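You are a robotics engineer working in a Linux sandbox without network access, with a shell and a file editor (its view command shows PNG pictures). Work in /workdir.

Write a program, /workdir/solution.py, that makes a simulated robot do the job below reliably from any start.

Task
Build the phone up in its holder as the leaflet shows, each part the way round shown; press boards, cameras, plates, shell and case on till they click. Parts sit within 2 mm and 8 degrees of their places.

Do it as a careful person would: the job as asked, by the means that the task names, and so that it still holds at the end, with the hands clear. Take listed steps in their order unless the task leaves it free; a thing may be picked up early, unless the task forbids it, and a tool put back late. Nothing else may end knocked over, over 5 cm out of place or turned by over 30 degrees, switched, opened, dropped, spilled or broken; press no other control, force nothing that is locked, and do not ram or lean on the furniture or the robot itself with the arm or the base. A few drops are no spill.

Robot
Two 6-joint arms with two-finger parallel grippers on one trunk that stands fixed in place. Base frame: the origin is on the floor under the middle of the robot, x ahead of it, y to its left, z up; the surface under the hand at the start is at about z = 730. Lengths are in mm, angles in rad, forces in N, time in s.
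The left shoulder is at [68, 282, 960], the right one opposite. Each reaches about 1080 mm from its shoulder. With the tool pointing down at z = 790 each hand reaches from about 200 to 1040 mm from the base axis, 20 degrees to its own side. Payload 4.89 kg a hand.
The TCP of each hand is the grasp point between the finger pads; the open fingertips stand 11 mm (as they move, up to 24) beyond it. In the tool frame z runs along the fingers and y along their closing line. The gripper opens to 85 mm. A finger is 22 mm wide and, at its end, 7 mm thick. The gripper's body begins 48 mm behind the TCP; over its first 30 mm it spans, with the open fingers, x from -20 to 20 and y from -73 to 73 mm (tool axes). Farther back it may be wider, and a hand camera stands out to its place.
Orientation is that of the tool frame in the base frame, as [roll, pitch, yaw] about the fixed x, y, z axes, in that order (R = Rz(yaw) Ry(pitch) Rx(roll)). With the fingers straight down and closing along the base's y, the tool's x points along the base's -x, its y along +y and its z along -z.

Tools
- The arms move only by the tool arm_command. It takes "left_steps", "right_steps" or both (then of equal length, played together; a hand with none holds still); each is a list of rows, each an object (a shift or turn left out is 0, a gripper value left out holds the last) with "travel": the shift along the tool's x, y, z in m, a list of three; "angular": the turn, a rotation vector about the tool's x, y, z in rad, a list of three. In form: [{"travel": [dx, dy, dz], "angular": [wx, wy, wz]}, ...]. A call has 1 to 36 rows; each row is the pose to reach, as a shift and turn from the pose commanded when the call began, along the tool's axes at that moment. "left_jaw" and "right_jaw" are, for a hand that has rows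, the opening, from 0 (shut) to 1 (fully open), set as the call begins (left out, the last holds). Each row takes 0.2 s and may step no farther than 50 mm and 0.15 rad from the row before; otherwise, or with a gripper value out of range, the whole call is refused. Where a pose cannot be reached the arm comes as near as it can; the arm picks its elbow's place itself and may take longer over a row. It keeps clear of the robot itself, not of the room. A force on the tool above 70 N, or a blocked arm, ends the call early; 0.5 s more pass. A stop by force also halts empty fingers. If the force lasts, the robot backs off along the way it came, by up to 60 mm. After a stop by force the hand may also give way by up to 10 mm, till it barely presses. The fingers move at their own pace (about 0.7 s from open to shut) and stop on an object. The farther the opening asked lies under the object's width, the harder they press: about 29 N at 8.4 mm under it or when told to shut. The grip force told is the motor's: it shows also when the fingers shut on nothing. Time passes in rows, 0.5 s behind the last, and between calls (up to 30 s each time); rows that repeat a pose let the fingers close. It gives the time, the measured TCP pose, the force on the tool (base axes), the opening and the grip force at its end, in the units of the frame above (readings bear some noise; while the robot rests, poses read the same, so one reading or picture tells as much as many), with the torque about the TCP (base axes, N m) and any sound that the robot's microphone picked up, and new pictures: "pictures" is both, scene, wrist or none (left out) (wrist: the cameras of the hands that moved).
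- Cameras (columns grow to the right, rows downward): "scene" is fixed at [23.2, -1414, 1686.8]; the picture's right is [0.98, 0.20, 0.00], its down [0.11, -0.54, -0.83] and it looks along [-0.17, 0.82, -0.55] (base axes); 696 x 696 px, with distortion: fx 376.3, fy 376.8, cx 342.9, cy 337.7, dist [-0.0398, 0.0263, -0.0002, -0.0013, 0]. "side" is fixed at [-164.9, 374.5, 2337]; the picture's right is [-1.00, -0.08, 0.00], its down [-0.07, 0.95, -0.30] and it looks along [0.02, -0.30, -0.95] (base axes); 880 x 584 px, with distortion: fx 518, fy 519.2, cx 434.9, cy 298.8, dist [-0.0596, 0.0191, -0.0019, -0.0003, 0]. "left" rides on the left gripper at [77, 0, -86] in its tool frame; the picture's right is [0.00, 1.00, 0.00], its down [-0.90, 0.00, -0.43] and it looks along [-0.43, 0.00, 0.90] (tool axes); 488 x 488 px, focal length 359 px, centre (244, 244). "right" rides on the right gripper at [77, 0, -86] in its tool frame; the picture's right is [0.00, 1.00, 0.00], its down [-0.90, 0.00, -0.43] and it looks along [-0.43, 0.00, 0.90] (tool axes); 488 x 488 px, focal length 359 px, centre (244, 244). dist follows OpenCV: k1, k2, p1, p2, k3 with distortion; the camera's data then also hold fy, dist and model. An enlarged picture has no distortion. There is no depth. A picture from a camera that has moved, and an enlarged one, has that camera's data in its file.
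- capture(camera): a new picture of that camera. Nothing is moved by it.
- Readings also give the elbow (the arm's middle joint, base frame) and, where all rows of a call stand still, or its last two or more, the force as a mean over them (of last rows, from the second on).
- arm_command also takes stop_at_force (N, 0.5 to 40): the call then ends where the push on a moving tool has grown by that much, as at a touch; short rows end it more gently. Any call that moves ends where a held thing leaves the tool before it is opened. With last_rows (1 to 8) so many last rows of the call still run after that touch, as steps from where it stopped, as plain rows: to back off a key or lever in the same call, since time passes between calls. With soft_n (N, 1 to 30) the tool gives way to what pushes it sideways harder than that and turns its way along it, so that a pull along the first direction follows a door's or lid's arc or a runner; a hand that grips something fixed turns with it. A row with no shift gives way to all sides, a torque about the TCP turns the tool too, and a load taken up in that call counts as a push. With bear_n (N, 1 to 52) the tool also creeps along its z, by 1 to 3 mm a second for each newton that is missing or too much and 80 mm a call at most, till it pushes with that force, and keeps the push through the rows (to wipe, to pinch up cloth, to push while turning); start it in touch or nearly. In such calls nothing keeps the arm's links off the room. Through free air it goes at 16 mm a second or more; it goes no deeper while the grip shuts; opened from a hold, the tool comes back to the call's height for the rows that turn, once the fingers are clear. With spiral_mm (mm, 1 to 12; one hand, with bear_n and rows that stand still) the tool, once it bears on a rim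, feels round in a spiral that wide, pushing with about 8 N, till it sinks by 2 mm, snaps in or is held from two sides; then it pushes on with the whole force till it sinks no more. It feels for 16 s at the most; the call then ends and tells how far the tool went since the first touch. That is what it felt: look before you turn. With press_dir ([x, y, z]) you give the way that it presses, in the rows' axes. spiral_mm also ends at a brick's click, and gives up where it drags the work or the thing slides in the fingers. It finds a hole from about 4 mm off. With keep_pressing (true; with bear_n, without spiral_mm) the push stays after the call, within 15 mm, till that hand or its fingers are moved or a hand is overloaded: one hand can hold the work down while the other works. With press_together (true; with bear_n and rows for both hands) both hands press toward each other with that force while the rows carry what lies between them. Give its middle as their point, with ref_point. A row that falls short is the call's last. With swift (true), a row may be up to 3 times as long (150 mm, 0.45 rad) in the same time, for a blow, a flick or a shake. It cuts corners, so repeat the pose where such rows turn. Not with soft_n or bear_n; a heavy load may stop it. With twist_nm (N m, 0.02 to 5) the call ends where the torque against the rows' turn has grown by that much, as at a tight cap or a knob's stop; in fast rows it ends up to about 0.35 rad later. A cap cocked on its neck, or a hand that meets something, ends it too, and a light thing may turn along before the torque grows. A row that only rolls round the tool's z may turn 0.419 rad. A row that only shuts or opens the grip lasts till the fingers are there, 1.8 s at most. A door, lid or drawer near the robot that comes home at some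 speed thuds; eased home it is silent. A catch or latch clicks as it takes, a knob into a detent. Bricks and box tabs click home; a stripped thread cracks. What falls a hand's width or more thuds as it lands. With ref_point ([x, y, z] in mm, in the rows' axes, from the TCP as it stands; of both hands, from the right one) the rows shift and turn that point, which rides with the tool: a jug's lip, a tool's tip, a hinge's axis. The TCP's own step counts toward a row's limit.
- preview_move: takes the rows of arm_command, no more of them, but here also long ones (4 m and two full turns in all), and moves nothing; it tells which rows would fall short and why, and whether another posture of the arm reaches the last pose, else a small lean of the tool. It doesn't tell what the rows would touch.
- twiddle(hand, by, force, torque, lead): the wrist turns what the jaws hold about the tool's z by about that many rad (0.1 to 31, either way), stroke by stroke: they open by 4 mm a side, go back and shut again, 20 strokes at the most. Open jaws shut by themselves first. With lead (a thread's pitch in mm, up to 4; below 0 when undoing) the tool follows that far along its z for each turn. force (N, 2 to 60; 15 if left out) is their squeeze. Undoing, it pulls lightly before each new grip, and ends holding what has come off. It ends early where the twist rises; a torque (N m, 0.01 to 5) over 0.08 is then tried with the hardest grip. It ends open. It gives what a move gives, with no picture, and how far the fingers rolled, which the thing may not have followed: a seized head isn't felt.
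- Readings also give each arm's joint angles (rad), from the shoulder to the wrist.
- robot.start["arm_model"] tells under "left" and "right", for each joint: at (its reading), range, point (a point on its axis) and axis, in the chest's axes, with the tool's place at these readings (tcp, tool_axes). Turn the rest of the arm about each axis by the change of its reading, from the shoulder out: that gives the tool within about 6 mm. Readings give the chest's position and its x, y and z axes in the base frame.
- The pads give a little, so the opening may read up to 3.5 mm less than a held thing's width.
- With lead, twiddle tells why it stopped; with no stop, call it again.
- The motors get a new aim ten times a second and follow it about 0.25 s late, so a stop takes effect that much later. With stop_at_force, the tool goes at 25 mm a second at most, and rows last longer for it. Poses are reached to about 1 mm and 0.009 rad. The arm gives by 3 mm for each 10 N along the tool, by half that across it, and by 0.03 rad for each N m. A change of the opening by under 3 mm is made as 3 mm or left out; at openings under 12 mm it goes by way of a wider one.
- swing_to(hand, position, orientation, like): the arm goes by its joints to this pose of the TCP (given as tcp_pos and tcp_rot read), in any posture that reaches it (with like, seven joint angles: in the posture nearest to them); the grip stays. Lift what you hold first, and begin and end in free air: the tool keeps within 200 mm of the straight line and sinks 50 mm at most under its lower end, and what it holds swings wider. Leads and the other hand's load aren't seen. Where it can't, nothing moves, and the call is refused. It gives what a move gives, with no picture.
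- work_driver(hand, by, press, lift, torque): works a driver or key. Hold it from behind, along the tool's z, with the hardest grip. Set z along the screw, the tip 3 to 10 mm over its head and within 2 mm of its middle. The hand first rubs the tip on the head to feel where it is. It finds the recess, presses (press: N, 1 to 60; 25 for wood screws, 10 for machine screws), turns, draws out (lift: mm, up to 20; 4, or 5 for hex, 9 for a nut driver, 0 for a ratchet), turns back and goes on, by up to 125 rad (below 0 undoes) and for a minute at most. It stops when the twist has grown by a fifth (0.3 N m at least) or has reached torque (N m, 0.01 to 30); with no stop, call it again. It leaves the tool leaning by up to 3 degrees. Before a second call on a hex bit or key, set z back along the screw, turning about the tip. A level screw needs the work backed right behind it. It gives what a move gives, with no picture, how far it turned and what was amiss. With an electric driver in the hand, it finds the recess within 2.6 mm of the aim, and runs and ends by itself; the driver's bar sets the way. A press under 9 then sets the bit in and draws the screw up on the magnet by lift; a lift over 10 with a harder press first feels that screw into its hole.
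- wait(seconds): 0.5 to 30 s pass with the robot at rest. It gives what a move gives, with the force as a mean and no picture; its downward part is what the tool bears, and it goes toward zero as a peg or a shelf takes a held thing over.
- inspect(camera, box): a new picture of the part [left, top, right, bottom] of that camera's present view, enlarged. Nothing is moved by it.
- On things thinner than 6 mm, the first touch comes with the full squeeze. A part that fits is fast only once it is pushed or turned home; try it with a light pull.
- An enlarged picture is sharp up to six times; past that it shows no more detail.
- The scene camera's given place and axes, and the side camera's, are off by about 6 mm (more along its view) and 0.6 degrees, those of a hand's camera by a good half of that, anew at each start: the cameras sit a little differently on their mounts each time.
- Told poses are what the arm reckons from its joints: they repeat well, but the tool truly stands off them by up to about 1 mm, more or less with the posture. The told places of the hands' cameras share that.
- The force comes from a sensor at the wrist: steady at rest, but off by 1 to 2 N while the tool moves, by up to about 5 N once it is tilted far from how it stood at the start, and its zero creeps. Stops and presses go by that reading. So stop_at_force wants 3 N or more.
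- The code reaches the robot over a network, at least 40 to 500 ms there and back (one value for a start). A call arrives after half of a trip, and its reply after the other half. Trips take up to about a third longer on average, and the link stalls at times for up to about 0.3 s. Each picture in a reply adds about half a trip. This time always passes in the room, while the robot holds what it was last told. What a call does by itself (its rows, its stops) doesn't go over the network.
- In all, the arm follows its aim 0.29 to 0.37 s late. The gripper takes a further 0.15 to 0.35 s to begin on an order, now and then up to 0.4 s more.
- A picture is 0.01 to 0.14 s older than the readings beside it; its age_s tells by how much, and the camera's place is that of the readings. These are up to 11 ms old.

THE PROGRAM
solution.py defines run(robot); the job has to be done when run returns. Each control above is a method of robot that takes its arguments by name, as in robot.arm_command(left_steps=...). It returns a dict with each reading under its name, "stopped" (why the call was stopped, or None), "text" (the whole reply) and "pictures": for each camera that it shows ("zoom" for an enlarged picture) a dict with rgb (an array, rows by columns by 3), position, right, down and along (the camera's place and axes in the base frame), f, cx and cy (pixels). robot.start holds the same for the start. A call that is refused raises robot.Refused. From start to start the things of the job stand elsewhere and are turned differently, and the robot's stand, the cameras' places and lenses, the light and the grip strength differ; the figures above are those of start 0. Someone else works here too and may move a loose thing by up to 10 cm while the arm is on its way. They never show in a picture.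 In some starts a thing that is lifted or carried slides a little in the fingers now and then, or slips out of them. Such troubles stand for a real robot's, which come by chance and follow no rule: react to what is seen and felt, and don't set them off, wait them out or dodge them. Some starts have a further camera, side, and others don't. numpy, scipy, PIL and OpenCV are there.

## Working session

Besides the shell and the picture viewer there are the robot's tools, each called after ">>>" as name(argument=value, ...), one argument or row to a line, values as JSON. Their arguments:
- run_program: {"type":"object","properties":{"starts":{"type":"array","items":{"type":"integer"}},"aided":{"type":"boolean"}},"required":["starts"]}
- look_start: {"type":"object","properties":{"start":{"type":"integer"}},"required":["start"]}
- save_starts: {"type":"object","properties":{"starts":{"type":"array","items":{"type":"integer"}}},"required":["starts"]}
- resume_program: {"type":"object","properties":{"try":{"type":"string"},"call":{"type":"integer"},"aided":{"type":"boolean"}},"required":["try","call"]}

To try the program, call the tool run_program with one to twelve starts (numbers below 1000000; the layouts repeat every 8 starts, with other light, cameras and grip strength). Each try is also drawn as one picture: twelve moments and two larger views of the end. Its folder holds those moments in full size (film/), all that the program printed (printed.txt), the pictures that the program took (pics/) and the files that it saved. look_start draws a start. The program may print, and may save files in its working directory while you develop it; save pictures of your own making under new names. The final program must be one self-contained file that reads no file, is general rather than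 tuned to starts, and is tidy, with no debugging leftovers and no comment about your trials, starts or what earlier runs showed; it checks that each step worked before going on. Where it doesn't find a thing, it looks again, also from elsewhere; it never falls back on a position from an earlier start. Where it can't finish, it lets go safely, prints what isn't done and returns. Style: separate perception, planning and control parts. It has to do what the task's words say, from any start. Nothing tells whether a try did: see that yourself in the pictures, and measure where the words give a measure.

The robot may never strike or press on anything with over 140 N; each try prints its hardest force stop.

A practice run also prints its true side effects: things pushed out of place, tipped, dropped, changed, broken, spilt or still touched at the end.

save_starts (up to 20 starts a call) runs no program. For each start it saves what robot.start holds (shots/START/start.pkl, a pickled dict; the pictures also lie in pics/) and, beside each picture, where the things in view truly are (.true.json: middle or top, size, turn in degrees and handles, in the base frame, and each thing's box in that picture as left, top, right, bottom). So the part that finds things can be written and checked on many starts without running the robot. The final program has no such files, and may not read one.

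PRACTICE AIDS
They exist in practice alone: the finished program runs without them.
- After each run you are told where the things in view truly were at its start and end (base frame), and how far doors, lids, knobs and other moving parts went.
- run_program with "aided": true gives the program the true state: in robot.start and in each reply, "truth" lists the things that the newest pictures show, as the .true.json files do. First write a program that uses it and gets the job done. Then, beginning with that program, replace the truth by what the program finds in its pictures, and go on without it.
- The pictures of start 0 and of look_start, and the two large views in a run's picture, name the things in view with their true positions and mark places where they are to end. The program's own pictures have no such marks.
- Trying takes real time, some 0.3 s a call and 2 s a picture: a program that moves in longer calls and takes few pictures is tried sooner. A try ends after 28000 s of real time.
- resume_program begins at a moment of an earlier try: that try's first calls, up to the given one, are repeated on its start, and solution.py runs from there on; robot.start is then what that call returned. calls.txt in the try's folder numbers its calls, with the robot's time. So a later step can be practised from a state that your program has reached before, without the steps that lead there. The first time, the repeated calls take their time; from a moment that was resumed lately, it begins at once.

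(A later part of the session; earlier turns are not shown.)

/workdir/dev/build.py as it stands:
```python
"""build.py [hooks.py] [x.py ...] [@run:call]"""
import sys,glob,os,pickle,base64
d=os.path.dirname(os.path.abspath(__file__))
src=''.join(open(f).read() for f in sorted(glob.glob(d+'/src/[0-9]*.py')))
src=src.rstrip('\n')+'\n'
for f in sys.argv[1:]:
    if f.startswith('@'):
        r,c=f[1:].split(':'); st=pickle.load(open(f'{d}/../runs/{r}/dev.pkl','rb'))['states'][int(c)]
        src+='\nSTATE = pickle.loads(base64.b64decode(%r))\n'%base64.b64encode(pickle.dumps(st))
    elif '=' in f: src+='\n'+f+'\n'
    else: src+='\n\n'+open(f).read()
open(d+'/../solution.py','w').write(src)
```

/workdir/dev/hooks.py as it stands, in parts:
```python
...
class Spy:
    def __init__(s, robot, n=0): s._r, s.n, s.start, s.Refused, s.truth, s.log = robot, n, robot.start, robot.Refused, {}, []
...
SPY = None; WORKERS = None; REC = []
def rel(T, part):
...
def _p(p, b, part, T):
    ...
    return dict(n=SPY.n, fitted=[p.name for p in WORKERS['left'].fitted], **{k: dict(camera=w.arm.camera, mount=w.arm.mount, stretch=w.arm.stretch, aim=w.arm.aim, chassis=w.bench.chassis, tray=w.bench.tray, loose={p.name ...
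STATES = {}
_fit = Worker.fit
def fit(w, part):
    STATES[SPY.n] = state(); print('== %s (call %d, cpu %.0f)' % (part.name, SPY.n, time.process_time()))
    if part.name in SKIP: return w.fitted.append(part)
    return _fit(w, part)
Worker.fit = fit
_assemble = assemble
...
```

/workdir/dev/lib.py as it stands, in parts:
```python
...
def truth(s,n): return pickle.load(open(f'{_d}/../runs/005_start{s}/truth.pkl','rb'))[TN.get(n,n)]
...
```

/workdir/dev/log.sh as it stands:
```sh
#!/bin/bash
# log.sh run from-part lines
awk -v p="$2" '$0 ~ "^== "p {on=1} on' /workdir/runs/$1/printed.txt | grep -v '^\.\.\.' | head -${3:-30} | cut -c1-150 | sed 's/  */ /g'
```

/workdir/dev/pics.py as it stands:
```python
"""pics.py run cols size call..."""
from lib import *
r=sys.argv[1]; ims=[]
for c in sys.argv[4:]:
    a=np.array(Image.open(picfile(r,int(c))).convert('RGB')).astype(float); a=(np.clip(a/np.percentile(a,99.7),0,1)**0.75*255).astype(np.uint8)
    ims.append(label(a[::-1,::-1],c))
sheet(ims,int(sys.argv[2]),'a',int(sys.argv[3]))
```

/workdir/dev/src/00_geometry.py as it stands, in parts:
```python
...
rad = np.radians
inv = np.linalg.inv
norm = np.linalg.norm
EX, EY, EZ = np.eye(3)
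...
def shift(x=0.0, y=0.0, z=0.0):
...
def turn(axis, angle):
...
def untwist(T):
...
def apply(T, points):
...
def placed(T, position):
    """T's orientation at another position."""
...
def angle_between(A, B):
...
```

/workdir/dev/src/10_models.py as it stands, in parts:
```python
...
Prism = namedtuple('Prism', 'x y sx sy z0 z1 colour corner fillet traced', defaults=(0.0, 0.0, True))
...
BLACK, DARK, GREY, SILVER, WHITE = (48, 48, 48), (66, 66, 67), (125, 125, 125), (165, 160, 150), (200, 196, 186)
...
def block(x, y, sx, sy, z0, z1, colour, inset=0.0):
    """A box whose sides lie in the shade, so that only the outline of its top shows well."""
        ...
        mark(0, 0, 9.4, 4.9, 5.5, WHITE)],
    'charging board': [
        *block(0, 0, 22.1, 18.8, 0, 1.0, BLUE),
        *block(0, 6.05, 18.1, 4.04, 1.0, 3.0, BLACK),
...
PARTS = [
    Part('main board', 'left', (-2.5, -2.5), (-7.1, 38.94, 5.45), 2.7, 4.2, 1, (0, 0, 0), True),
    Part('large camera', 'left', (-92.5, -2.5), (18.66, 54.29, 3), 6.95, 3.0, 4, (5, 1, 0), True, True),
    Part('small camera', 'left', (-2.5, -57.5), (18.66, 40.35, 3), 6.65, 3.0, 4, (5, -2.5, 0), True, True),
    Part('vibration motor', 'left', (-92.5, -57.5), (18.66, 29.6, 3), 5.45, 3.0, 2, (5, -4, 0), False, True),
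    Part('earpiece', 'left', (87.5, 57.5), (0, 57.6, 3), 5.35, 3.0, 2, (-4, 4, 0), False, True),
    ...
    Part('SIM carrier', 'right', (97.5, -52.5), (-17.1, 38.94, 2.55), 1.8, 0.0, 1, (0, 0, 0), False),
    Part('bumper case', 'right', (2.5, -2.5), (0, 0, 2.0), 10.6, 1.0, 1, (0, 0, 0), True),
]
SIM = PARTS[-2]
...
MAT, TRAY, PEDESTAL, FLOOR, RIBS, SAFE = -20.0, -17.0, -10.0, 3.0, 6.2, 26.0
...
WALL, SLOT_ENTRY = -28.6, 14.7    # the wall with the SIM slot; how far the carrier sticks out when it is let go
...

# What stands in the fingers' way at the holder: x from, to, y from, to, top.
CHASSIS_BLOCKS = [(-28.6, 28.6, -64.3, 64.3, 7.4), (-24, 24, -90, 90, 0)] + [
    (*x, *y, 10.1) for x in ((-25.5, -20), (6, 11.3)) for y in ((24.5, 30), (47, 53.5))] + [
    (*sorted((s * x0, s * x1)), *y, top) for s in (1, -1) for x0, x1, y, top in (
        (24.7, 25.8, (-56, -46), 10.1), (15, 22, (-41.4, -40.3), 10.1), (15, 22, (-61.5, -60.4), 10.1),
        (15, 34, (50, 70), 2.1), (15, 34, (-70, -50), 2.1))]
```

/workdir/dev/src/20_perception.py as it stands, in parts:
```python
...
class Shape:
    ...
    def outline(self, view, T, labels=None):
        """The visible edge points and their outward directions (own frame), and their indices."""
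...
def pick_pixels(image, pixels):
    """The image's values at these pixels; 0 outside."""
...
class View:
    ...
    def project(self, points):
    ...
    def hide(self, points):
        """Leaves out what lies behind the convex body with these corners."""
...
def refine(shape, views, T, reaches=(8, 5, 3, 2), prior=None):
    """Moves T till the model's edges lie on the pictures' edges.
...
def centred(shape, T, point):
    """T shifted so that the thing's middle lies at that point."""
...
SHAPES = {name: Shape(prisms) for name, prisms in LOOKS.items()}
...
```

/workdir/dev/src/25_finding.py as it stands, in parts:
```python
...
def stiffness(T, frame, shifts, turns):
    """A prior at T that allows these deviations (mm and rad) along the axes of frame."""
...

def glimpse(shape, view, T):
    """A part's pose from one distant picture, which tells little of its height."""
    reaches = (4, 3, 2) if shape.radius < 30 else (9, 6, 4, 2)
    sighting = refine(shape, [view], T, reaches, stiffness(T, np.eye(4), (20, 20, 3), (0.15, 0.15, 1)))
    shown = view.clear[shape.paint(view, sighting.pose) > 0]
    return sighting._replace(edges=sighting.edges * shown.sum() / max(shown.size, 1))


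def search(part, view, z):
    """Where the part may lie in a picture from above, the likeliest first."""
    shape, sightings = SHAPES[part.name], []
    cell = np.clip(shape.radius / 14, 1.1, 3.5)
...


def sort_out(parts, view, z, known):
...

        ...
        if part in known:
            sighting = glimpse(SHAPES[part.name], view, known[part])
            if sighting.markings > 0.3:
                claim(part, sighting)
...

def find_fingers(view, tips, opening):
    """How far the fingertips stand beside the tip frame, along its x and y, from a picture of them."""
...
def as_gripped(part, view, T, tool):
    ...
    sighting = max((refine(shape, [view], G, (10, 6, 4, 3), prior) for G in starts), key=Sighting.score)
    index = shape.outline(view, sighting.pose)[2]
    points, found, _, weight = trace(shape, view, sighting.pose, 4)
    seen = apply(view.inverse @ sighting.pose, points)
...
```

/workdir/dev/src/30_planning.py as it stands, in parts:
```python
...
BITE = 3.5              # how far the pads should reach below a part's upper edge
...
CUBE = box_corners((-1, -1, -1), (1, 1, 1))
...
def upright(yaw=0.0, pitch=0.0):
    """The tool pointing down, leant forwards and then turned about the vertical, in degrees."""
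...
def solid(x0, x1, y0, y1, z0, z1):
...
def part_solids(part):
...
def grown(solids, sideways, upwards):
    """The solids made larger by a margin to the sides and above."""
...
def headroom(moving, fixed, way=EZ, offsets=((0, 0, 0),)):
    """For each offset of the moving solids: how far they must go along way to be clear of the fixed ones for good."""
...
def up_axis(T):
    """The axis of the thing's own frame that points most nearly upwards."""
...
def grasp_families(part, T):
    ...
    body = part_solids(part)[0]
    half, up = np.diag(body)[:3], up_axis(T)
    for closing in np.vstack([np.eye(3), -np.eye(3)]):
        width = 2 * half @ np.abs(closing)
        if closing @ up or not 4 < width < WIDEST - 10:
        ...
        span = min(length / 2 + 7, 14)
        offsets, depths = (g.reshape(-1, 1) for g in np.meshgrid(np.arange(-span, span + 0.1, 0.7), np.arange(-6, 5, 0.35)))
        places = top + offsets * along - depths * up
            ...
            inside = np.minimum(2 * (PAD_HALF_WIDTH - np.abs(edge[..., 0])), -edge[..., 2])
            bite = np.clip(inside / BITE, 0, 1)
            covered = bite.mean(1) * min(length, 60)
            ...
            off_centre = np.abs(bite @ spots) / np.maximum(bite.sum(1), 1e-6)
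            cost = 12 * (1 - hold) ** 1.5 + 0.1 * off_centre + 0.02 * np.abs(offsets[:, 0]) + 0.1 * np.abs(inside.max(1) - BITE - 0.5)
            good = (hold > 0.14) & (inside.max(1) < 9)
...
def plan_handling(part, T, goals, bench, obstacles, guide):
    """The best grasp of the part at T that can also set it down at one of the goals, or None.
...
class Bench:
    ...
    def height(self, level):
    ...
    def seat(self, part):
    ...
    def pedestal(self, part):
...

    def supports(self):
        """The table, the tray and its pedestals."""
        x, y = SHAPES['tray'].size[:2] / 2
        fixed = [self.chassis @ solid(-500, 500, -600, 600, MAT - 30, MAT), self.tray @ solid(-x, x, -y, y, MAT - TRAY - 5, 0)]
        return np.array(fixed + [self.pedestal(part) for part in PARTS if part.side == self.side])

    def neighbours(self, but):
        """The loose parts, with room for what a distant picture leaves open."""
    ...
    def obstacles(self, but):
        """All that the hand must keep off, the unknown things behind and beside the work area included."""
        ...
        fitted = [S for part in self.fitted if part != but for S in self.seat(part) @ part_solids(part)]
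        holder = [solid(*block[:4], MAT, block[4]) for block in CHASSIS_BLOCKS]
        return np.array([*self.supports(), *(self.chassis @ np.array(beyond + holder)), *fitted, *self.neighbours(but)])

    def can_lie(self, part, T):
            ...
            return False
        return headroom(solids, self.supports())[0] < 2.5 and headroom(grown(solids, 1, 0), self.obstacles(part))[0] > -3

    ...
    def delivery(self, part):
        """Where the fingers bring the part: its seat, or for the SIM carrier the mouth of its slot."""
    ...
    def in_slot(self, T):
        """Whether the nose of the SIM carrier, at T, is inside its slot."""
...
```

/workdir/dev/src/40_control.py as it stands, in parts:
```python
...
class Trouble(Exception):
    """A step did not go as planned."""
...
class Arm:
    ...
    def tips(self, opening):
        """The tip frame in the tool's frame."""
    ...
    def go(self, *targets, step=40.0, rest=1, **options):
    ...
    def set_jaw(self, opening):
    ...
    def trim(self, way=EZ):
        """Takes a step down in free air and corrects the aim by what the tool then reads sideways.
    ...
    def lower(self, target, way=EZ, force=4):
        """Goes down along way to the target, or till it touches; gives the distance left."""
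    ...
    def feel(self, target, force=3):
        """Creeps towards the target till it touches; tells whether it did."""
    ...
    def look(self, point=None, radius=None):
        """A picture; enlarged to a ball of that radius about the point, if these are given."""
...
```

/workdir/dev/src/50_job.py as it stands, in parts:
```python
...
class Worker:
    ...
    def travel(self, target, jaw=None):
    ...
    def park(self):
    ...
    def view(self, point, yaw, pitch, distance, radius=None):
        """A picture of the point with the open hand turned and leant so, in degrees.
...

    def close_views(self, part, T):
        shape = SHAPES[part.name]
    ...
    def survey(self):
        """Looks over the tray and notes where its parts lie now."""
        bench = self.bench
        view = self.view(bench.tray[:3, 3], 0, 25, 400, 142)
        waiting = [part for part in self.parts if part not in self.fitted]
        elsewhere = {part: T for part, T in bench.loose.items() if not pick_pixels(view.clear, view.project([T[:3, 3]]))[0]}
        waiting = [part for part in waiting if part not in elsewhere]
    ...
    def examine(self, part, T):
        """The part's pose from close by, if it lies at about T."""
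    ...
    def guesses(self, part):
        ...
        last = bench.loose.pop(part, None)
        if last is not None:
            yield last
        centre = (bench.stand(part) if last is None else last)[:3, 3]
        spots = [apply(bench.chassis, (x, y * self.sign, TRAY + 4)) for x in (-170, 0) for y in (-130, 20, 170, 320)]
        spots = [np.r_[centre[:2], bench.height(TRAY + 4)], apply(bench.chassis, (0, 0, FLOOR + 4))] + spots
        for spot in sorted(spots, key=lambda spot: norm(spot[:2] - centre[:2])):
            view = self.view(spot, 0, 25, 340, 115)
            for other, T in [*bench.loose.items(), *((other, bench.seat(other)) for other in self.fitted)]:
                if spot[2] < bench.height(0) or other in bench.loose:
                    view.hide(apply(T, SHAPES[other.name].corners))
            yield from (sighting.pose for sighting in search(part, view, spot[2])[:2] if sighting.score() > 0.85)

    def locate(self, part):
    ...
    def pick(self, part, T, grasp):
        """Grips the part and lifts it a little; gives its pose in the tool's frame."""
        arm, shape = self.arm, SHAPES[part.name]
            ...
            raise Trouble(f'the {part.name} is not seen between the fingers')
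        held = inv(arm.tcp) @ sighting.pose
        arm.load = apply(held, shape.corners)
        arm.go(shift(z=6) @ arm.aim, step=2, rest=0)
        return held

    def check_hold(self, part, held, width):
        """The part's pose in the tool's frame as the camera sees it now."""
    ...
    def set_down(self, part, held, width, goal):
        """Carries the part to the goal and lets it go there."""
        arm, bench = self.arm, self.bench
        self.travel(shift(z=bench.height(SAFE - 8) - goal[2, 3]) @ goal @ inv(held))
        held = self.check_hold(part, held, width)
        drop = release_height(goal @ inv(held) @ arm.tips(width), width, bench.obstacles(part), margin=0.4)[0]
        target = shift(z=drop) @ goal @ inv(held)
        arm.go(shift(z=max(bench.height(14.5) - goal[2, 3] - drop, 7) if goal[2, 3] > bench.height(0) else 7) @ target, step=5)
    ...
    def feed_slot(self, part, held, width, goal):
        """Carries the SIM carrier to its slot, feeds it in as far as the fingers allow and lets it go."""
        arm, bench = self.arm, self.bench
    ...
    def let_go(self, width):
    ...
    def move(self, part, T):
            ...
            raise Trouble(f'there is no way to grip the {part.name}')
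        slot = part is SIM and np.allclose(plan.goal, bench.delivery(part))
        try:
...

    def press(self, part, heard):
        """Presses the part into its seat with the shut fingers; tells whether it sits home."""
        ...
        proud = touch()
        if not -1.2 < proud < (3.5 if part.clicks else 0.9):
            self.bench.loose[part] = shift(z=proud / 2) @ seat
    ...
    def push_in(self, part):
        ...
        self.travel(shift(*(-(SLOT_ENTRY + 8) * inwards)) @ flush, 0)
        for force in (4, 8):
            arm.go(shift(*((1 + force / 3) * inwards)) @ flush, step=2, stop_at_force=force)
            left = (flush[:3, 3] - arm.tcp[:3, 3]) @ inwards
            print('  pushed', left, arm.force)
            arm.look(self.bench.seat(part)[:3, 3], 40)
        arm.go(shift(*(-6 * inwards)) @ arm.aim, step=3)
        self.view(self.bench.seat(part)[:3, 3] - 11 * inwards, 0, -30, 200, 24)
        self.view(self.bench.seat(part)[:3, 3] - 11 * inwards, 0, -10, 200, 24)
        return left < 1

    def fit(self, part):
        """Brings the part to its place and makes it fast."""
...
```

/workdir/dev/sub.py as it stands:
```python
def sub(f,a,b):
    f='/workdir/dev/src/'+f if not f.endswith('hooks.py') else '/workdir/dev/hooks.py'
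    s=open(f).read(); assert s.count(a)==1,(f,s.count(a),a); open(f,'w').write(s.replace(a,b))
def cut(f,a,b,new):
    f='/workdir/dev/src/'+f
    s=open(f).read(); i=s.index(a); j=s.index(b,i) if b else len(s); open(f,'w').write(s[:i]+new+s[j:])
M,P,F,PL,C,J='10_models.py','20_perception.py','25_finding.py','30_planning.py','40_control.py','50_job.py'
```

```bash
cd /workdir/dev && python3 - <<'E'
from sub import *
sub(M,"""    'charging board': [
        *block(0, 0, 22.1""","""    'vibration motor from afar': [Prism(0, 0, 13.5, 7.1, 0, 5.45, WHITE, fillet=0.8)],
    'charging board': [
        *block(0, 0, 22.1""")
sub(M,"(0, 0, 2.0), 10.6","(0, 0, 2.7), 10.6")
cut(M,"# What stands in the fingers' way",None,'''# What stands in the fingers' way at the holder: x from, to, y from, to, top.
HOLDER_BLOCKS = [(-24, 24, -70, 70, 0), (-25, 25, -95, 95, -14)] + [
    (*x, *y, 2.1) for x in ((-34, -15), (15, 34)) for y in ((-70, -50), (50, 70))]
CHASSIS_BLOCKS = [(-28.6, 28.6, -64.3, 64.3, 7.4)] + [
    (*x, *y, 10.1) for x in ((-25.5, -20), (6, 11.3)) for y in ((24.5, 30), (47, 53.5))] + [
    (*sorted((s * x0, s * x1)), *y, 10.1) for s in (1, -1) for x0, x1, y in (
        (24.7, 25.8, (-56, -46)), (15, 22, (-41.4, -40.3)), (15, 22, (-61.5, -60.4)))]

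''')
sub(F,'''def glimpse(''','''def distant_shape(part):
    return SHAPES.get(part.name + ' from afar', SHAPES[part.name])


def glimpse(''')
sub(F,"    shape, sightings = SHAPES[part.name], []","    shape, sightings = distant_shape(part), []")
sub(F,'''glimpse(SHAPES[part.name], view, known[part])
            if sighting.markings > 0.3:''','''glimpse(distant_shape(part), view, known[part])
            if sighting.markings > 0.3 or sighting.edges > 0.85:''')
sub(F,'''    index = shape.outline(view, sighting.pose)[2]
''','''    for angle in rad([-22, -11, 11, 22]):
        G = centred(shape, turn(tool[:3, 0], angle) @ T, apply(sighting.pose, shape.middle))
        rolled = refine(shape, [view], G, (10, 6, 4, 3), stiffness(G, tool, (1.5, 1, 0.6), (0.15, 0.03, 0.02)))
        sighting = rolled if rolled.edges > sighting.edges + 0.1 else sighting
    index = shape.outline(view, sighting.pose)[2]
''')
sub(PL,'''    def supports(self):
        """The table, the tray and its pedestals."""''','''    def blocks(self, table):
        return self.chassis @ np.array([solid(*row[:4], MAT, row[4]) for row in table])

    def supports(self):
        """The table, the holder, the tray and its pedestals."""''')
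sub(PL,"return np.array(fixed + [self.pedestal(part) for part in PARTS if part.side == self.side])","return np.array([*fixed, *self.blocks(HOLDER_BLOCKS), *(self.pedestal(part) for part in PARTS if part.side == self.side)])")
sub(PL,'''        holder = [solid(*block[:4], MAT, block[4]) for block in CHASSIS_BLOCKS]
        return np.array([*self.supports(), *(self.chassis @ np.array(beyond + holder)), *fitted, *self.neighbours(but)])''','''        return np.array([*self.supports(), *(self.chassis @ np.array(beyond)), *self.blocks(CHASSIS_BLOCKS), *fitted, *self.neighbours(but)])''')
sub(PL,"return headroom(solids, self.supports())[0] < 2.5 and headroom(grown(solids, 1, 0), self.obstacles(part))[0] > -3","""sunk = headroom(grown(solids[:1], -1.5, 0), self.supports())[0] > 2.5
        return not sunk and headroom(grown(solids, 1.5, 0), self.obstacles(part))[0] > -3""")
sub(PL,'''    half, up = np.diag(body)[:3], up_axis(T)
''','''    half, up = np.diag(body)[:3], up_axis(T)
    wanted = BITE if half[2] < 5 else 2 * BITE
''')
sub(PL,"np.arange(-6, 5, 0.35)","np.arange(-6, wanted + 1.5, 0.35)")
sub(PL,"bite = np.clip(inside / BITE, 0, 1)","bite = np.clip(inside / wanted, 0, 1)")
sub(PL,"inside.max(1) - BITE - 0.5)","inside.max(1) - wanted - 0.5)")
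sub(J,'''        view = self.view(bench.tray[:3, 3], 0, 25, 400, 142)
''','''        view = self.view(bench.tray[:3, 3], 0, 25, 400, 142)
        self.mask(view, bench.blocks(HOLDER_BLOCKS + CHASSIS_BLOCKS[:1]))
''')
sub(J,'''    def close_views(self''','''    @staticmethod
    def mask(view, solids):
        for S in solids:
            view.hide(apply(S, CUBE))

    def close_views(self''')
sub(J,'''            for other, T in [*bench.loose.items(), *((other, bench.seat(other)) for other in self.fitted)]:
                if spot[2] < bench.height(0) or other in bench.loose:
                    view.hide(apply(T, SHAPES[other.name].corners))
''','''            self.mask(view, [S for other, T in bench.loose.items() for S in T @ part_solids(other)])
            if spot[2] < bench.height(0):
                self.mask(view, bench.blocks(HOLDER_BLOCKS + CHASSIS_BLOCKS[:1]))
''')
sub(J,'''        if last is not None:
            yield last
''','''        if last is not None:
            yield last
        if part is SIM and last is not None and bench.in_slot(last):
            yield bench.delivery(part)
''') if 0 else None
sub(J,'''        held = inv(arm.tcp) @ sighting.pose
        arm.load = apply(held, shape.corners)
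        arm.go(shift(z=6) @ arm.aim, step=2, rest=0)
''','''        if angle_between(sighting.pose, T) > rad(6):
            raise Trouble(f'the {part.name} lies askew between the fingers')
        held = inv(arm.tcp) @ sighting.pose
        arm.load = apply(held, shape.corners)
''')
sub(J,'''"""Grips the part and lifts it a little; gives its pose in the tool's frame."""''','''"""Grips the part; gives its pose in the tool's frame."""''')
sub(J,'''        self.check_hold(part, held, width)
        self.let_go(width)
''','')
sub(J,'''"""Carries the part to the goal and lets it go there."""''','''"""Carries the part to the goal, or as near above it as the fingers have room to open."""''')
sub(J,'''feeds it in as far as the fingers allow and lets it go."""''','''feeds it in as far as the fingers allow."""''')
sub(J,"to its slot, feeds it","to its slot and feeds it")
sub(J,'''                self.check_hold(part, held, width)
                return self.let_go(width)
''','''                return
        arm.go(before @ inv(held), step=3)
''')
cut(J,"        slot = part is SIM and np.allclose","    def press(self",'''        carry = self.feed_slot if part is SIM and np.allclose(plan.goal, bench.delivery(part)) else self.set_down
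        width, origin = plan.grasp.width, None
        try:
            held = self.pick(part, T, plan.grasp)
            origin = arm.aim
            arm.go(shift(z=6) @ origin, step=2, rest=0)
            carry(part, held, width, plan.goal)
            bench.loose[part] = plan.goal
        except Trouble:
            if origin is not None and arm.opening > width - 4:
                self.travel(shift(z=10) @ origin)
                arm.lower(origin)
            elif origin is not None:
                bench.loose[part] = placed(T, np.r_[(arm.tcp @ held)[:2, 3], T[2, 3]])
            raise
        finally:
            self.let_go(width)

''')
sub(J,'''        bench = self.bench
        plan = bench.plan(part, T)''','''        arm, bench = self.arm, self.bench
        plan = bench.plan(part, T)''')
sub(J,"(3.5 if part.clicks else 0.9)","(2.6 if part.clicks else 0.9)")
cut(J,"        for force in (4, 8):","    def fit(self",'''        for force in (4, 8):
            arm.go(shift(*((1 + force / 3) * inwards)) @ flush, step=2, stop_at_force=force)
            left = (flush[:3, 3] - arm.tcp[:3, 3]) @ inwards
            print('  pushed', left, arm.force)
            if left < 0.5:
                break
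        arm.go(shift(*(-6 * inwards)) @ arm.aim, step=3)
        mouth = chassis @ shift(WALL, part.seat[1], part.seat[2] + part.height / 2)
        return left < 1 and slot_filled(self.view(mouth[:3, 3], 0, -30, 200, 24), mouth)

''')
sub(F,'''def find_fingers(''','''def slot_filled(view, mouth):
    """Whether the SIM slot, with its middle at mouth, is closed: an open one is darker than the wall around it."""
    heights = np.arange(-2.4, 2.5, 0.2)
    slot, wall = (np.array([np.median(pick_pixels(view.channels[..., 0], view.project(apply(mouth, [(0, y, z) for y in span]))))
                            for z in heights]) for span in (np.arange(-5, 5.1), np.arange(-19, -9.9)))
    print('  slot', (slot / np.maximum(wall, 1)).round(1))
    return np.convolve(slot / np.maximum(wall, 1), np.ones(7) / 7, 'valid').min() > 0.6


def find_fingers(''')
sub('hooks.py','''STATES = {}
''','''STATES = {}
def _ti(s, *a):
    Exception.__init__(s, *a)
    for w in (WORKERS or {}).values():
        if w.bench and norm(w.arm.aim[:3, 3] - w.home[:3, 3]) > 1: print('  #%d T: tcp-aim' % SPY.n, w.arm.tcp[:3, 3] - w.arm.aim[:3, 3], 'F', w.arm.force, 'open', w.arm.opening, (w.arm.stopped or '')[:60])
Trouble.__init__ = _ti
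''')
E
cat > x5.py <<'E'
def lay(w, part, goal=None, yaw=0):
    b = w.bench; w.survey(); T = w.locate(part)
    if goal is None:
        O = b.obstacles(part); S = part_solids(part)
        goal = next(G for m in (16, 13, 10) for x in range(100, -101, -10) for y in range(-50, 51, 5) for G in [b.tray @ shift(x, y) @ turn(EZ, rad(yaw))] if headroom(grown(G @ S, m, 0), O)[0] < 0.1)
    plan = plan_handling(part, T, [(goal, 0)], b.chassis, b.obstacles(part), 6)
    _p(plan, b, part, T)
    held = w.pick(part, T, plan.grasp); w.arm.go(shift(z=6) @ w.arm.aim, step=2, rest=0)
    w.set_down(part, held, plan.grasp.width, goal); w.let_go(plan.grasp.width); b.loose[part] = goal
    return goal
def experiment(workers, fitted):
    w = workers['left']
    w.fit(PARTS[6]); w.park()
    w = workers['right']; arm, b = w.arm, w.bench
    mouth = b.chassis @ shift(WALL, SIM.seat[1], SIM.seat[2] + 0.9)
    print('empty', slot_filled(w.view(mouth[:3, 3], 0, -30, 200, 24), mouth), SPY.n)
    part = SIM; shape = SHAPES[part.name]
    for _ in range(3):
        try: T = lay(w, part, yaw=20); break
        except Trouble as t: print(t); w.let_go(15)
    for force, op, ask in ((17, 17.7, 8.3), (17, 22, 8.3), (17, 22, 0), (8, 19.3, 8.3), (0, 19.3, 8.3)):
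        T = w.examine(part, T); print('--', force, op, ask)
        tool = T @ upright() @ inv(arm.tips(14.3))
        w.travel(shift(z=8) @ tool, op)
        arm.trim(); arm.feel(shift(z=-3) @ tool); print('touch', arm.tcp[2, 3] - tool[2, 3], arm.force)
        t0 = arm.aim
        arm.go(shift(z=-force / 2.7) @ arm.aim, rest=2, step=3); print(arm.force, arm.opening)
        arm.set_jaw(ask); print('closed', arm.opening, arm.force)
        arm.look(apply(T, shape.middle), 16); print('pic', SPY.n)
        arm.go(t0, step=3, rest=2); print('unloaded', arm.opening)
        arm.go(shift(z=6) @ arm.aim, step=2, rest=2); print('lifted', arm.opening)
        arm.look(apply(T, shape.middle), 16); print('pic', SPY.n)
        arm.go(shift(z=-5) @ arm.aim, step=2); w.let_go(15)
E
python3 t_search.py | grep -o "^[0-9]*\|vib[^e]*" | tr '\n' ' '; python3 build.py hooks.py x5.py @016_start17:288
```

```text
8 vib 1.4/0.0 T  9 vib 1.4/0.0 OFF 170.3 T  10 vib 1.2/0.6 T  11 vib 1.4/0.0 T  12 vib 1.3/0.0 T  13 vib 1.4/0.0 T  14 vib 1.0/0.3  15 vib 1.4/0.0 T  
```

>>> resume_program(
  try="016_start17",
  call=288,
)

```text
start 17: the program ran to its end; ended at 713 s after 164 calls; force stops 0; side effects: none; picture: runs/018_start17/film.png
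truly, at the start (base frame, mm): earpiece middle [579.0, 247.0, 736.0], turned -91.0 degrees; loudspeaker middle [476.0, 223.0, 736.0], turned -93.0 degrees; lithium battery middle [633.0, -168.0, 743.0], turned -86.0 degrees; sim carrier middle [618.0, -241.0, 738.0], turned -76.0 degrees; main board middle [530.0, 210.0, 740.0], turned -89.0 degrees; board shield middle [594.0, 203.0, 738.0], turned -105.0 degrees; small camera middle [530.0, 140.0, 743.0], turned -90.0 degrees; charging board middle [621.0, 156.0, 739.0], turned -90.0 degrees; antenna plate middle [530.0, 255.0, 741.0], turned -90.0 degrees; rear shell middle [440.0, -200.0, 743.0], turned -90.0 degrees; bumper case middle [535.0, -200.0, 745.0], turned -90.0 degrees; precision driver middle [662.0, 351.0, 795.0], turned -90.0 degrees; precision driver middle [626.0, 351.0, 795.0], turned -90.0 degrees; precision driver middle [662.0, 387.0, 795.0], turned -90.0 degrees; precision driver middle [626.0, 387.0, 795.0], turned -90.0 degrees; precision driver middle [662.0, 423.0, 795.0], turned -90.0 degrees
truly, at the end (base frame, mm): vibration motor middle [599.0, 29.0, 756.0], turned -93.0 degrees; loudspeaker middle [592.0, -51.0, 756.0], turned -89.0 degrees; lithium battery middle [633.0, -168.0, 743.0], turned -86.0 degrees; sim carrier middle [613.0, -228.0, 734.0], turned -72.0 degrees; main board middle [573.0, 39.0, 757.0], turned -90.0 degrees; board shield middle [594.0, 203.0, 738.0], turned -105.0 degrees; large camera middle [599.0, 54.0, 757.0], turned -90.0 degrees; small camera middle [599.0, 40.0, 756.0], turned -90.0 degrees; charging board middle [567.0, -51.0, 755.0], turned -89.0 degrees; antenna plate middle [530.0, 255.0, 741.0], turned -90.0 degrees; rear shell middle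 [440.0, -200.0, 743.0], turned -90.0 degrees; bumper case middle [535.0, -200.0, 745.0], turned -90.0 degrees; phone chassis middle [580.0, 0.0, 755.0], turned -90.0 degrees; precision driver middle [626.0, 351.0, 795.0], turned -90.0 degrees; precision driver middle [662.0, 351.0, 795.0], turned -90.0 degrees; bit ring middle [435.0, 405.0, 741.0], turned -90.0 degrees
..........................................................................................................................................................................................................................................................................................................................................................................................................................................................................................................................................................................................................................................................................................................................................................................................................................................................................................................................................................................................................................................................................................................................................................................................................................................................................................................................................................................................................................................................................................................................................................................................................................................................................................................................................................................................................................................................................................................................................................................................................................................................................................................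.........................................................................................................................................................................................................................................................................................................................................................................................................................................................................................
```

```bash
cd /workdir && dev/log.sh 018_start17 loud 90 | cut -c1-130
```

```text
== loudspeaker (call 291, cpu 1)
 #298 measure 0.92/0.92/0.85 [-104. 222.9 -17.4] [ 0. -0. -2.6]
 plan 2.3 w 18.8 bite 3.4 slack 2.5 at [-9.1 0. 2. ] pick -2/0 -> [ 12. -51. 3.] 0/0
 #301 follow 0.87/0.83 [-0.27 -0.06 -0.1 ] [ 0.2 0.2 -0.1] open 23.8
 #305 gripped 0.73/0.73 [ 0.62 0.11 -0.04] [0.8 0.2 0.2] open 18.5
 #308 in_hand 0.96 open 18.5
 drop 1.5 left 1.0 [-0.9 0.8 0.6] [ 0.1 -0.37 2.54]
 #319 in_place 0.90/0.90/0.82 [-0.16 -0.21 0.06] [ 0.1 -0.4 0.5]
 touch 0.35 0
 press 6 0.35 0
 slot [1. 1. 1. 1. 1. 1. 0.7 0.2 0.2 0.2 0.1 0.1 0.1 0.1 0. 0. 0. 0.1 1.1 1. 1. 1. 1. 1. 1. ]
empty False 328
 #334 measure 0.78/0.78/0.86 [ 38.1 -241.9 -13.4] [-32.9 -3.9 14.2]
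 plan 8.0 w 22.9 bite 1.7 slack 1.7 at [ 0. -4.9 0.1] pick -75/33 -> [ 33. -228. -17.] -70/0
 #337 follow 0.67/0.74 [-0. 0.26 0.07] [-3.1 -0.1 -0.3] open 26.7
 #340 T: tcp-aim [0.17 0.02 1.23] F [ 0.6 -0.3 0.2] open 16.8 
the fingers did not close on the SIM carrier
 #349 measure 0.77/0.77/0.87 [ 34. -244.8 -12.7] [-30.7 -8.4 17.7]
 plan 9.2 w 22.9 bite 1.3 slack 1.7 at [ 0. -4.9 0.5] pick -71/32 -> [ 33. -228. -17.] -70/0
 #352 follow 0.78/0.74 [ 0.24 0.22 -0.03] [ 0.4 0.2 -0.3] open 26.1
 #358 gripped 0.64/0.81 [ 0.24 -1.45 0.13] [-2.2 3.6 1.1] open 22.8
 #361 in_hand 0.85 open 22.8
 drop 1.5 left -0.2 [ 0.3 -0.5 -0.4] [-0.3 0.27 1.29]
 #372 measure 0.83/0.83/0.70 [ 32.2 -227. -17.7] [ 0. -0. 18.3]
-- 17 17.7 8.3
touch 1.2579151586049875 [-0.1 -1. -0.7]
[-4.2 -0.8 13.1] 17.5
closed 7.6 [-2.3 0.1 15.2]
pic 378
unloaded 7.6
lifted 7.3
pic 381
 #389 measure 0.82/0.82/0.72 [ 32.5 -227.5 -17.8] [-0. -0. 18.2]
-- 17 22 8.3
touch 1.1579151551594578 [ 0.4 -0.8 -1. ]
[-3.8 -0.5 13.7] 22.4
closed 8.9 [-1. -0.9 14.8]
pic 395
unloaded 8.2
lifted 8.2
pic 398
 #406 measure 0.83/0.83/0.69 [ 32.6 -227.7 -17.8] [ 0. -0. 18.3]
-- 17 22 0
touch 1.0579151648115612 [-0.1 -0.6 -1. ]
[-4.5 -0.2 13.1] 22.4
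closed 0.0 [-0.6 -1.2 13.6]
pic 412
 #413 stopped in row 5 (right hand): the held thing left the tool; the commanded pose is now the measured one
unloaded 0.0
 #414 stopped in row 3 (right hand): the held thing left the tool; the commanded pose is now the measured one
lifted 0.0
pic 415
 #423 measure 0.82/0.82/0.71 [ 33.2 -227.7 -17.7] [-0. -0. 18.2]
-- 8 19.3 8.3
touch 0.9579151167196187 [-0.4 -0.8 0.1]
[-2.2 -0.6 6.8] 18.8
closed 0.0 [-0.6 -0.7 7.5]
pic 429
unloaded 0.0
lifted 7.9
pic 432
 #440 measure 0.83/0.83/0.76 [ 33. -227.7 -17.5] [ 0. -0. 18.2]
-- 0 19.3 8.3
touch 1.1579151455654255 [ 0.6 -0.4 -0.3]
[ 0.4 -0.3 -0.7] 18.8
closed 7.9 [ 0.2 -0.1 1.1]
pic 446
unloaded 7.9
lifted 7.9
pic 449
end call 452 cpu 11
```

```bash
cd /workdir/dev && grep -h "touch\|closed" ../runs/015_start8/printed.txt | tr '\n' ';'; python3 pics.py 018_start17 3 420 378 395 412 429 446 449
```

```text
touch 0.06760614162567435 [ 0.2 -0.2  1. ];closed 12.3 [-1.3  0.6  4.8];touch -0.03239384400990275 [ 0.1 -0.2  0. ];closed 8.7 [0.  1.7 3.1];touch 0.06760615406358284 [ 0.  -0.1  0.7];closed 18.3 [-3.8 -1.7 15.1];
```

View /workdir/pics/a.png

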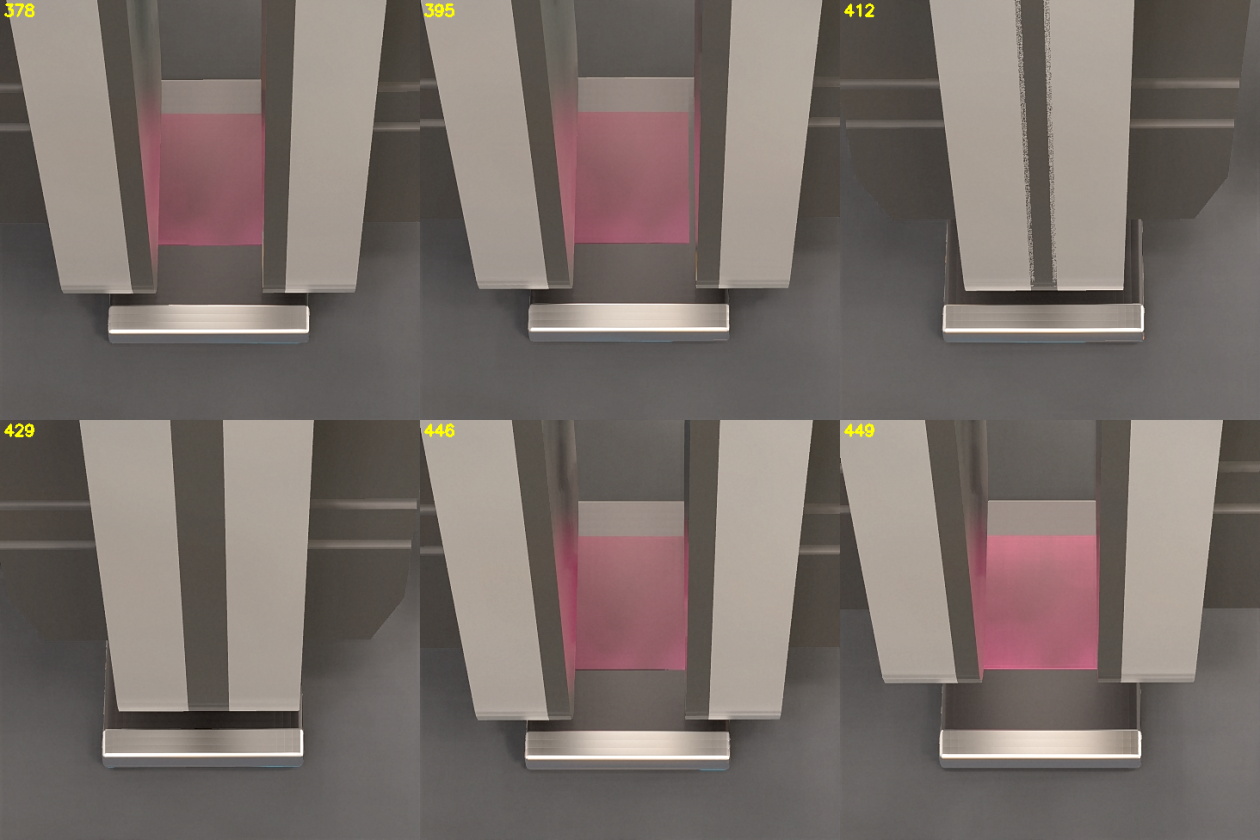

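```bash
cd /workdir/dev && python3 - <<'E'
from lib import *
for s in (8,9): print(truth(s,'SIM carrier'))
E
sed -n '1,10p' x5.py > lay.py; cat > x6.py <<'E'
def experiment(workers, fitted):
    workers['left'].park()
    for side, spots in (('right', ((33, -228), (0, -270), (-90, -128), (40, -100), (-60, 0))), ('left', ((0, 135), (0, 265), (40, 105)))):
        w = workers[side]; arm, b = w.arm, w.bench
        for x, y in spots:
            for op in (0, 20):
                tool = b.chassis @ shift(x, y, TRAY if abs(y) > 115 else MAT) @ upright() @ inv(arm.tips(op))
                if (x, y) == (33, -228): tool = shift(-22, 0) @ tool
                w.travel(shift(z=8) @ tool, op)
                arm.trim(); arm.feel(shift(z=-3) @ tool); a = arm.tcp[2, 3] - tool[2, 3]
                arm.go(shift(z=-2) @ arm.aim, rest=2); print(side, x, y, op, 'touch %.2f then %.2f' % (a, arm.tcp[2, 3] - tool[2, 3]), arm.force, np.degrees(untwist(inv(tool) @ arm.tcp)[3:]))
        w.park()
E
python3 build.py hooks.py x6.py @016_start17:288
```

```text
{'name': 'sim carrier', 'centre': [630.0, -250.0, 741.0], 'size': [15.0, 23.0, 2.0], 'yaw': -90.0, 'tilt': 0, 'foot_top_z': [740.0, 742.0]}
{'name': 'sim carrier', 'centre': [618.0, -241.0, 738.0], 'size': [15.0, 23.0, 2.0], 'yaw': -76.0, 'tilt': 35, 'foot_top_z': [733.0, 743.0]}
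```

>>> resume_program(
  try="016_start17",
  call=288,
)

```text
start 17: the program ran to its end; ended at 615 s after 87 calls; force stops 0; side effects: none; picture: runs/019_start17/film.png
truly, at the start (base frame, mm): earpiece middle [579.0, 247.0, 736.0], turned -91.0 degrees; loudspeaker middle [476.0, 223.0, 736.0], turned -93.0 degrees; lithium battery middle [633.0, -168.0, 743.0], turned -86.0 degrees; sim carrier middle [618.0, -241.0, 738.0], turned -76.0 degrees; main board middle [530.0, 210.0, 740.0], turned -89.0 degrees; board shield middle [594.0, 203.0, 738.0], turned -105.0 degrees; small camera middle [530.0, 140.0, 743.0], turned -90.0 degrees; charging board middle [621.0, 156.0, 739.0], turned -90.0 degrees; antenna plate middle [530.0, 255.0, 741.0], turned -90.0 degrees; rear shell middle [440.0, -200.0, 743.0], turned -90.0 degrees; bumper case middle [535.0, -200.0, 745.0], turned -90.0 degrees; precision driver middle [662.0, 351.0, 795.0], turned -90.0 degrees; precision driver middle [626.0, 351.0, 795.0], turned -90.0 degrees; precision driver middle [662.0, 387.0, 795.0], turned -90.0 degrees; precision driver middle [626.0, 387.0, 795.0], turned -90.0 degrees; precision driver middle [662.0, 423.0, 795.0], turned -90.0 degrees
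truly, at the end (base frame, mm): vibration motor middle [599.0, 30.0, 756.0], turned -93.0 degrees; lithium battery middle [633.0, -168.0, 743.0], turned -86.0 degrees; sim carrier middle [618.0, -241.0, 738.0], turned -76.0 degrees; main board middle [573.0, 39.0, 757.0], turned -90.0 degrees; board shield middle [594.0, 203.0, 738.0], turned -105.0 degrees; large camera middle [599.0, 54.0, 757.0], turned -90.0 degrees; small camera middle [599.0, 40.0, 756.0], turned -90.0 degrees; charging board middle [567.0, -51.0, 755.0], turned -89.0 degrees; antenna plate middle [530.0, 255.0, 741.0], turned -90.0 degrees; rear shell middle [440.0, -200.0, 743.0], turned -90.0 degrees; bumper case middle [535.0, -200.0, 745.0], turned -90.0 degrees; bit ring middle [435.0, 405.0, 741.0], turned -90.0 degrees; top knob middle [445.0, 570.0, 741.0], turned -90.0 degrees; phone chassis middle [580.0, 0.0, 755.0], turned -90.0 degrees; stand foot middle [590.0, 610.0, 794.0], turned -90.0 degrees; polishing cloth middle [662.0, -579.0, 754.0], its own corners [[599.0, -625.0, 733.0], [671.0, -673.0, 740.0], [695.0, -623.0, 733.0], [658.0, -475.0, 731.0]], 18% lying open
....................................................................................................................................................................................................................................................................................................................................................................................................................................................................................................................................................................................................................................................................................................................................................................................................................................................................................................................................................................................................................................................................................................................................................................................................................................................................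...............................................................................................................................................................................................................................................................................................................................................................................................................................................................................................................................................................................................................................................................................................................................................................................................................................................................................................................................................................................................................................................................................................................................................................................................................................................................................................................................
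```

```bash
cd /workdir && grep -v '^\.\.\.' runs/019_start17/printed.txt | cut -c1-120; head -2 runs/016_start17/printed.txt
```

```text
right 33 -228 0 touch -0.00 then -0.00 [-0.7 -0.8  4.4] [-0.21  0.   -0.04]
right 33 -228 20 touch 0.51 then 0.41 [-1.  -0.6  3.9] [0.09 0.   0.03]
right 0 -270 0 touch 0.20 then 0.10 [-1.2 -0.5  4. ] [-0.21 -0.    0.03]
right 0 -270 20 touch 0.11 then 0.01 [-0.9 -0.2  4.1] [-0.32  0.   -0.04]
right -90 -128 0 touch 0.20 then 0.10 [-0.6 -0.8  4.9] [-0.21  0.   -0.04]
right -90 -128 20 touch 0.31 then 0.21 [-1.3 -0.5  4.7] [0.21 0.   0.03]
right 40 -100 0 touch -0.00 then -0.00 [0.1 1.6 3.8] [0.21 0.   0.03]
right 40 -100 20 touch 3.11 then 1.51 [-0.3  1.   1.2] [0.21 0.06 0.03]
right -60 0 0 touch 0.10 then 0.10 [-0.7 -1.   4. ] [ 0.21 -0.   -0.02]
right -60 0 20 touch 0.01 then 0.01 [-1.1 -1.4  4.2] [ 0.09 -0.   -0.02]
left 0 135 0 touch -0.10 then -0.10 [-2.2  1.   5.7] [-0.21  0.11  0.24]
left 0 135 20 touch 0.31 then 0.21 [-2.3  0.8  5.5] [ 0.21 -0.06 -0.17]
left 0 265 0 touch -0.10 then -0.20 [-2.4  0.6  5.8] [ 0.21 -0.06 -0.17]
left 0 265 20 touch 0.11 then 0.01 [-2.1  0.9  5.7] [-0.09 -0.06 -0.17]
left 40 105 0 touch 0.00 then -0.10 [-2.4  1.   5.1] [-0.21 -0.12  0.24]
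left 40 105 20 touch 2.91 then 2.81 [-2.3  0.8  5.2] [-0.26 -0.12  0.36]
end call 375 cpu 1
bearings right [579.59  -0.16 749.89] stretch [ 0.37 -0.01 -0.33] tray [ -46.95 -197.9   -16.97] [0.  0.  0.1]
bearings left [580.67   0.04 750.99] stretch [ 0.15 -0.23 -0.43] tray [-45.96 197.91 -16.99] [0. 0. 0.]
```

```bash
cd /workdir/dev && cat > x6.py <<'E'
def experiment(workers, fitted):
    workers['left'].park()
    w = workers['right']; arm, b = w.arm, w.bench
    part = SIM; shape = SHAPES[part.name]
    for _ in range(3):
        try: T = lay(w, part, b.chassis @ shift(5, -258, TRAY)); break
        except Trouble as t: print(t); w.let_go(23)
    T = w.examine(part, T); print(rel(T, part))
    def probe(tool, op, name):
        w.travel(shift(z=8) @ tool, op)
        arm.trim(); arm.feel(shift(z=-3) @ tool); a = arm.tcp[2, 3] - tool[2, 3]
        arm.look(apply(T, shape.middle), 22); print(name, op, 'touch %.2f' % a, 'pic', SPY.n)
    for op in (20, 32): probe(T @ upright() @ inv(arm.tips(op)), op, 'across')
    probe(T @ upright(90) @ inv(arm.tips(28)), 28, 'along')
    probe(T @ upright() @ inv(arm.tips(0)), 0, 'top')
    for name, o, op, wd in (('across', upright(), 20, 14.3), ('along', upright(90), 28, 22.9), ('pitched', shift(-3) @ upright(0, 25) @ shift(11), 20, 14.3), ('pitched back', shift(3) @ upright(0, -25) @ shift(-11), 20, 14.3)):
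        probe(T @ o @ inv(arm.tips(op)), op, name); t0 = arm.aim
        arm.go(shift(z=-6) @ arm.aim, rest=2, step=3); print(arm.force, arm.opening)
        arm.set_jaw(wd - 6); print('closed', arm.opening, arm.force)
        arm.go(t0, step=3, rest=2); arm.go(shift(z=6) @ arm.aim, step=2, rest=2); print('lifted', arm.opening)
        arm.look(apply(T, shape.middle), 22); print('pic', SPY.n)
        arm.go(shift(z=-5) @ arm.aim, step=2); w.let_go(wd + 2)
        T = w.examine(part, T)
E
python3 build.py hooks.py lay.py x6.py @016_start17:288
```

```text
(no output)
```

>>> resume_program(
  try="016_start17",
  call=288,
)

```text
start 17: the program ran to its end; ended at 481 s after 13 calls; force stops 0; side effects: none; picture: runs/020_start17/film.png
truly, at the start (base frame, mm): earpiece middle [579.0, 247.0, 736.0], turned -91.0 degrees; loudspeaker middle [476.0, 223.0, 736.0], turned -93.0 degrees; lithium battery middle [633.0, -168.0, 743.0], turned -86.0 degrees; sim carrier middle [618.0, -241.0, 738.0], turned -76.0 degrees; main board middle [530.0, 210.0, 740.0], turned -89.0 degrees; board shield middle [594.0, 203.0, 738.0], turned -105.0 degrees; small camera middle [530.0, 140.0, 743.0], turned -90.0 degrees; charging board middle [621.0, 156.0, 739.0], turned -90.0 degrees; antenna plate middle [530.0, 255.0, 741.0], turned -90.0 degrees; rear shell middle [440.0, -200.0, 743.0], turned -90.0 degrees; bumper case middle [535.0, -200.0, 745.0], turned -90.0 degrees; precision driver middle [662.0, 351.0, 795.0], turned -90.0 degrees; precision driver middle [626.0, 351.0, 795.0], turned -90.0 degrees; precision driver middle [662.0, 387.0, 795.0], turned -90.0 degrees; precision driver middle [626.0, 387.0, 795.0], turned -90.0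 degrees; precision driver middle [662.0, 423.0, 795.0], turned -90.0 degrees
truly, at the end (base frame, mm): vibration motor middle [599.0, 30.0, 756.0], turned -93.0 degrees; lithium battery middle [633.0, -168.0, 743.0], turned -86.0 degrees; sim carrier middle [618.0, -241.0, 738.0], turned -76.0 degrees; main board middle [573.0, 39.0, 757.0], turned -90.0 degrees; board shield middle [594.0, 203.0, 738.0], turned -105.0 degrees; large camera middle [599.0, 54.0, 757.0], turned -90.0 degrees; small camera middle [599.0, 40.0, 756.0], turned -90.0 degrees; charging board middle [567.0, -51.0, 755.0], turned -89.0 degrees; antenna plate middle [530.0, 255.0, 741.0], turned -90.0 degrees; rear shell middle [440.0, -200.0, 743.0], turned -90.0 degrees; bumper case middle [535.0, -200.0, 745.0], turned -90.0 degrees; phone chassis middle [580.0, 0.0, 755.0], turned -90.0 degrees; bit ring middle [435.0, 405.0, 741.0], turned -90.0 degrees; polishing cloth middle [662.0, -579.0, 754.0], its own corners [[599.0, -625.0, 733.0], [671.0, -673.0, 740.0], [695.0, -623.0, 733.0], [658.0, -475.0, 731.0]], 18% lying open; top knob middle [445.0, 570.0, 741.0], turned -90.0 degrees; phone leaflet middle [864.0, 23.0, 863.0], turned -103.0 degrees
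................................................................................................................................................................................................................................................................................................................................................................................................................................................................................................................................................................................................................................................................................................................................................................................................................................................................................................................................................................................................................................................................................................................................................................................................................................................................................................................................................................................................................................................................................................................................................................................................................................................................................................................................................................................................................................................................................................................................................................................................................................................................................................................................................................................................................................................................................................................................................................................................................................................................................................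...................................................................................................
```

```bash
cd /workdir && grep -v '^\.\.\.' runs/020_start17/printed.txt | cut -c1-120 | sed 's/  */ /g'
```

```text
 #301 measure 0.78/0.78/0.83 [ 38. -241.8 -13.1] [-33. -3.9 14.2]
 no plan
Traceback (most recent call last):
 File "solution.py", line 1697, in run
 try: _run(SPY)
 ~~~~^^^^^
 File "solution.py", line 1606, in run
 assemble(workers, fitted)
 ~~~~~~~~^^^^^^^^^^^^^^^^^
 File "solution.py", line 1690, in assemble
 return (globals().get('experiment') or _assemble)(workers, fitted)
 ~~~~~~~~~~~~~~~~~~~~~~~~~~~~~~~~~~~~~~~~~~^^^^^^^^^^^^^^^^^
 File "solution.py", line 1721, in experiment
 try: T = lay(w, part, b.chassis @ shift(5, -258, TRAY)); break
 ~~~^^^^^^^^^^^^^^^^^^^^^^^^^^^^^^^^^^^^^^^^^^^
 File "solution.py", line 1711, in lay
 held = w.pick(part, T, plan.grasp); w.arm.go(shift(z=6) @ w.arm.aim, step=2, rest=0)
 ^^^^^^^^^^
AttributeError: 'NoneType' object has no attribute 'grasp'

end call 301 cpu 4
```

```bash
cd /workdir/dev && sed -i 's/lay(w, part, b.chassis @ shift(5, -258, TRAY))/lay(w, part, yaw=20)/' x6.py && python3 build.py hooks.py lay.py x6.py @016_start17:288
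```

```text
(no output)
```

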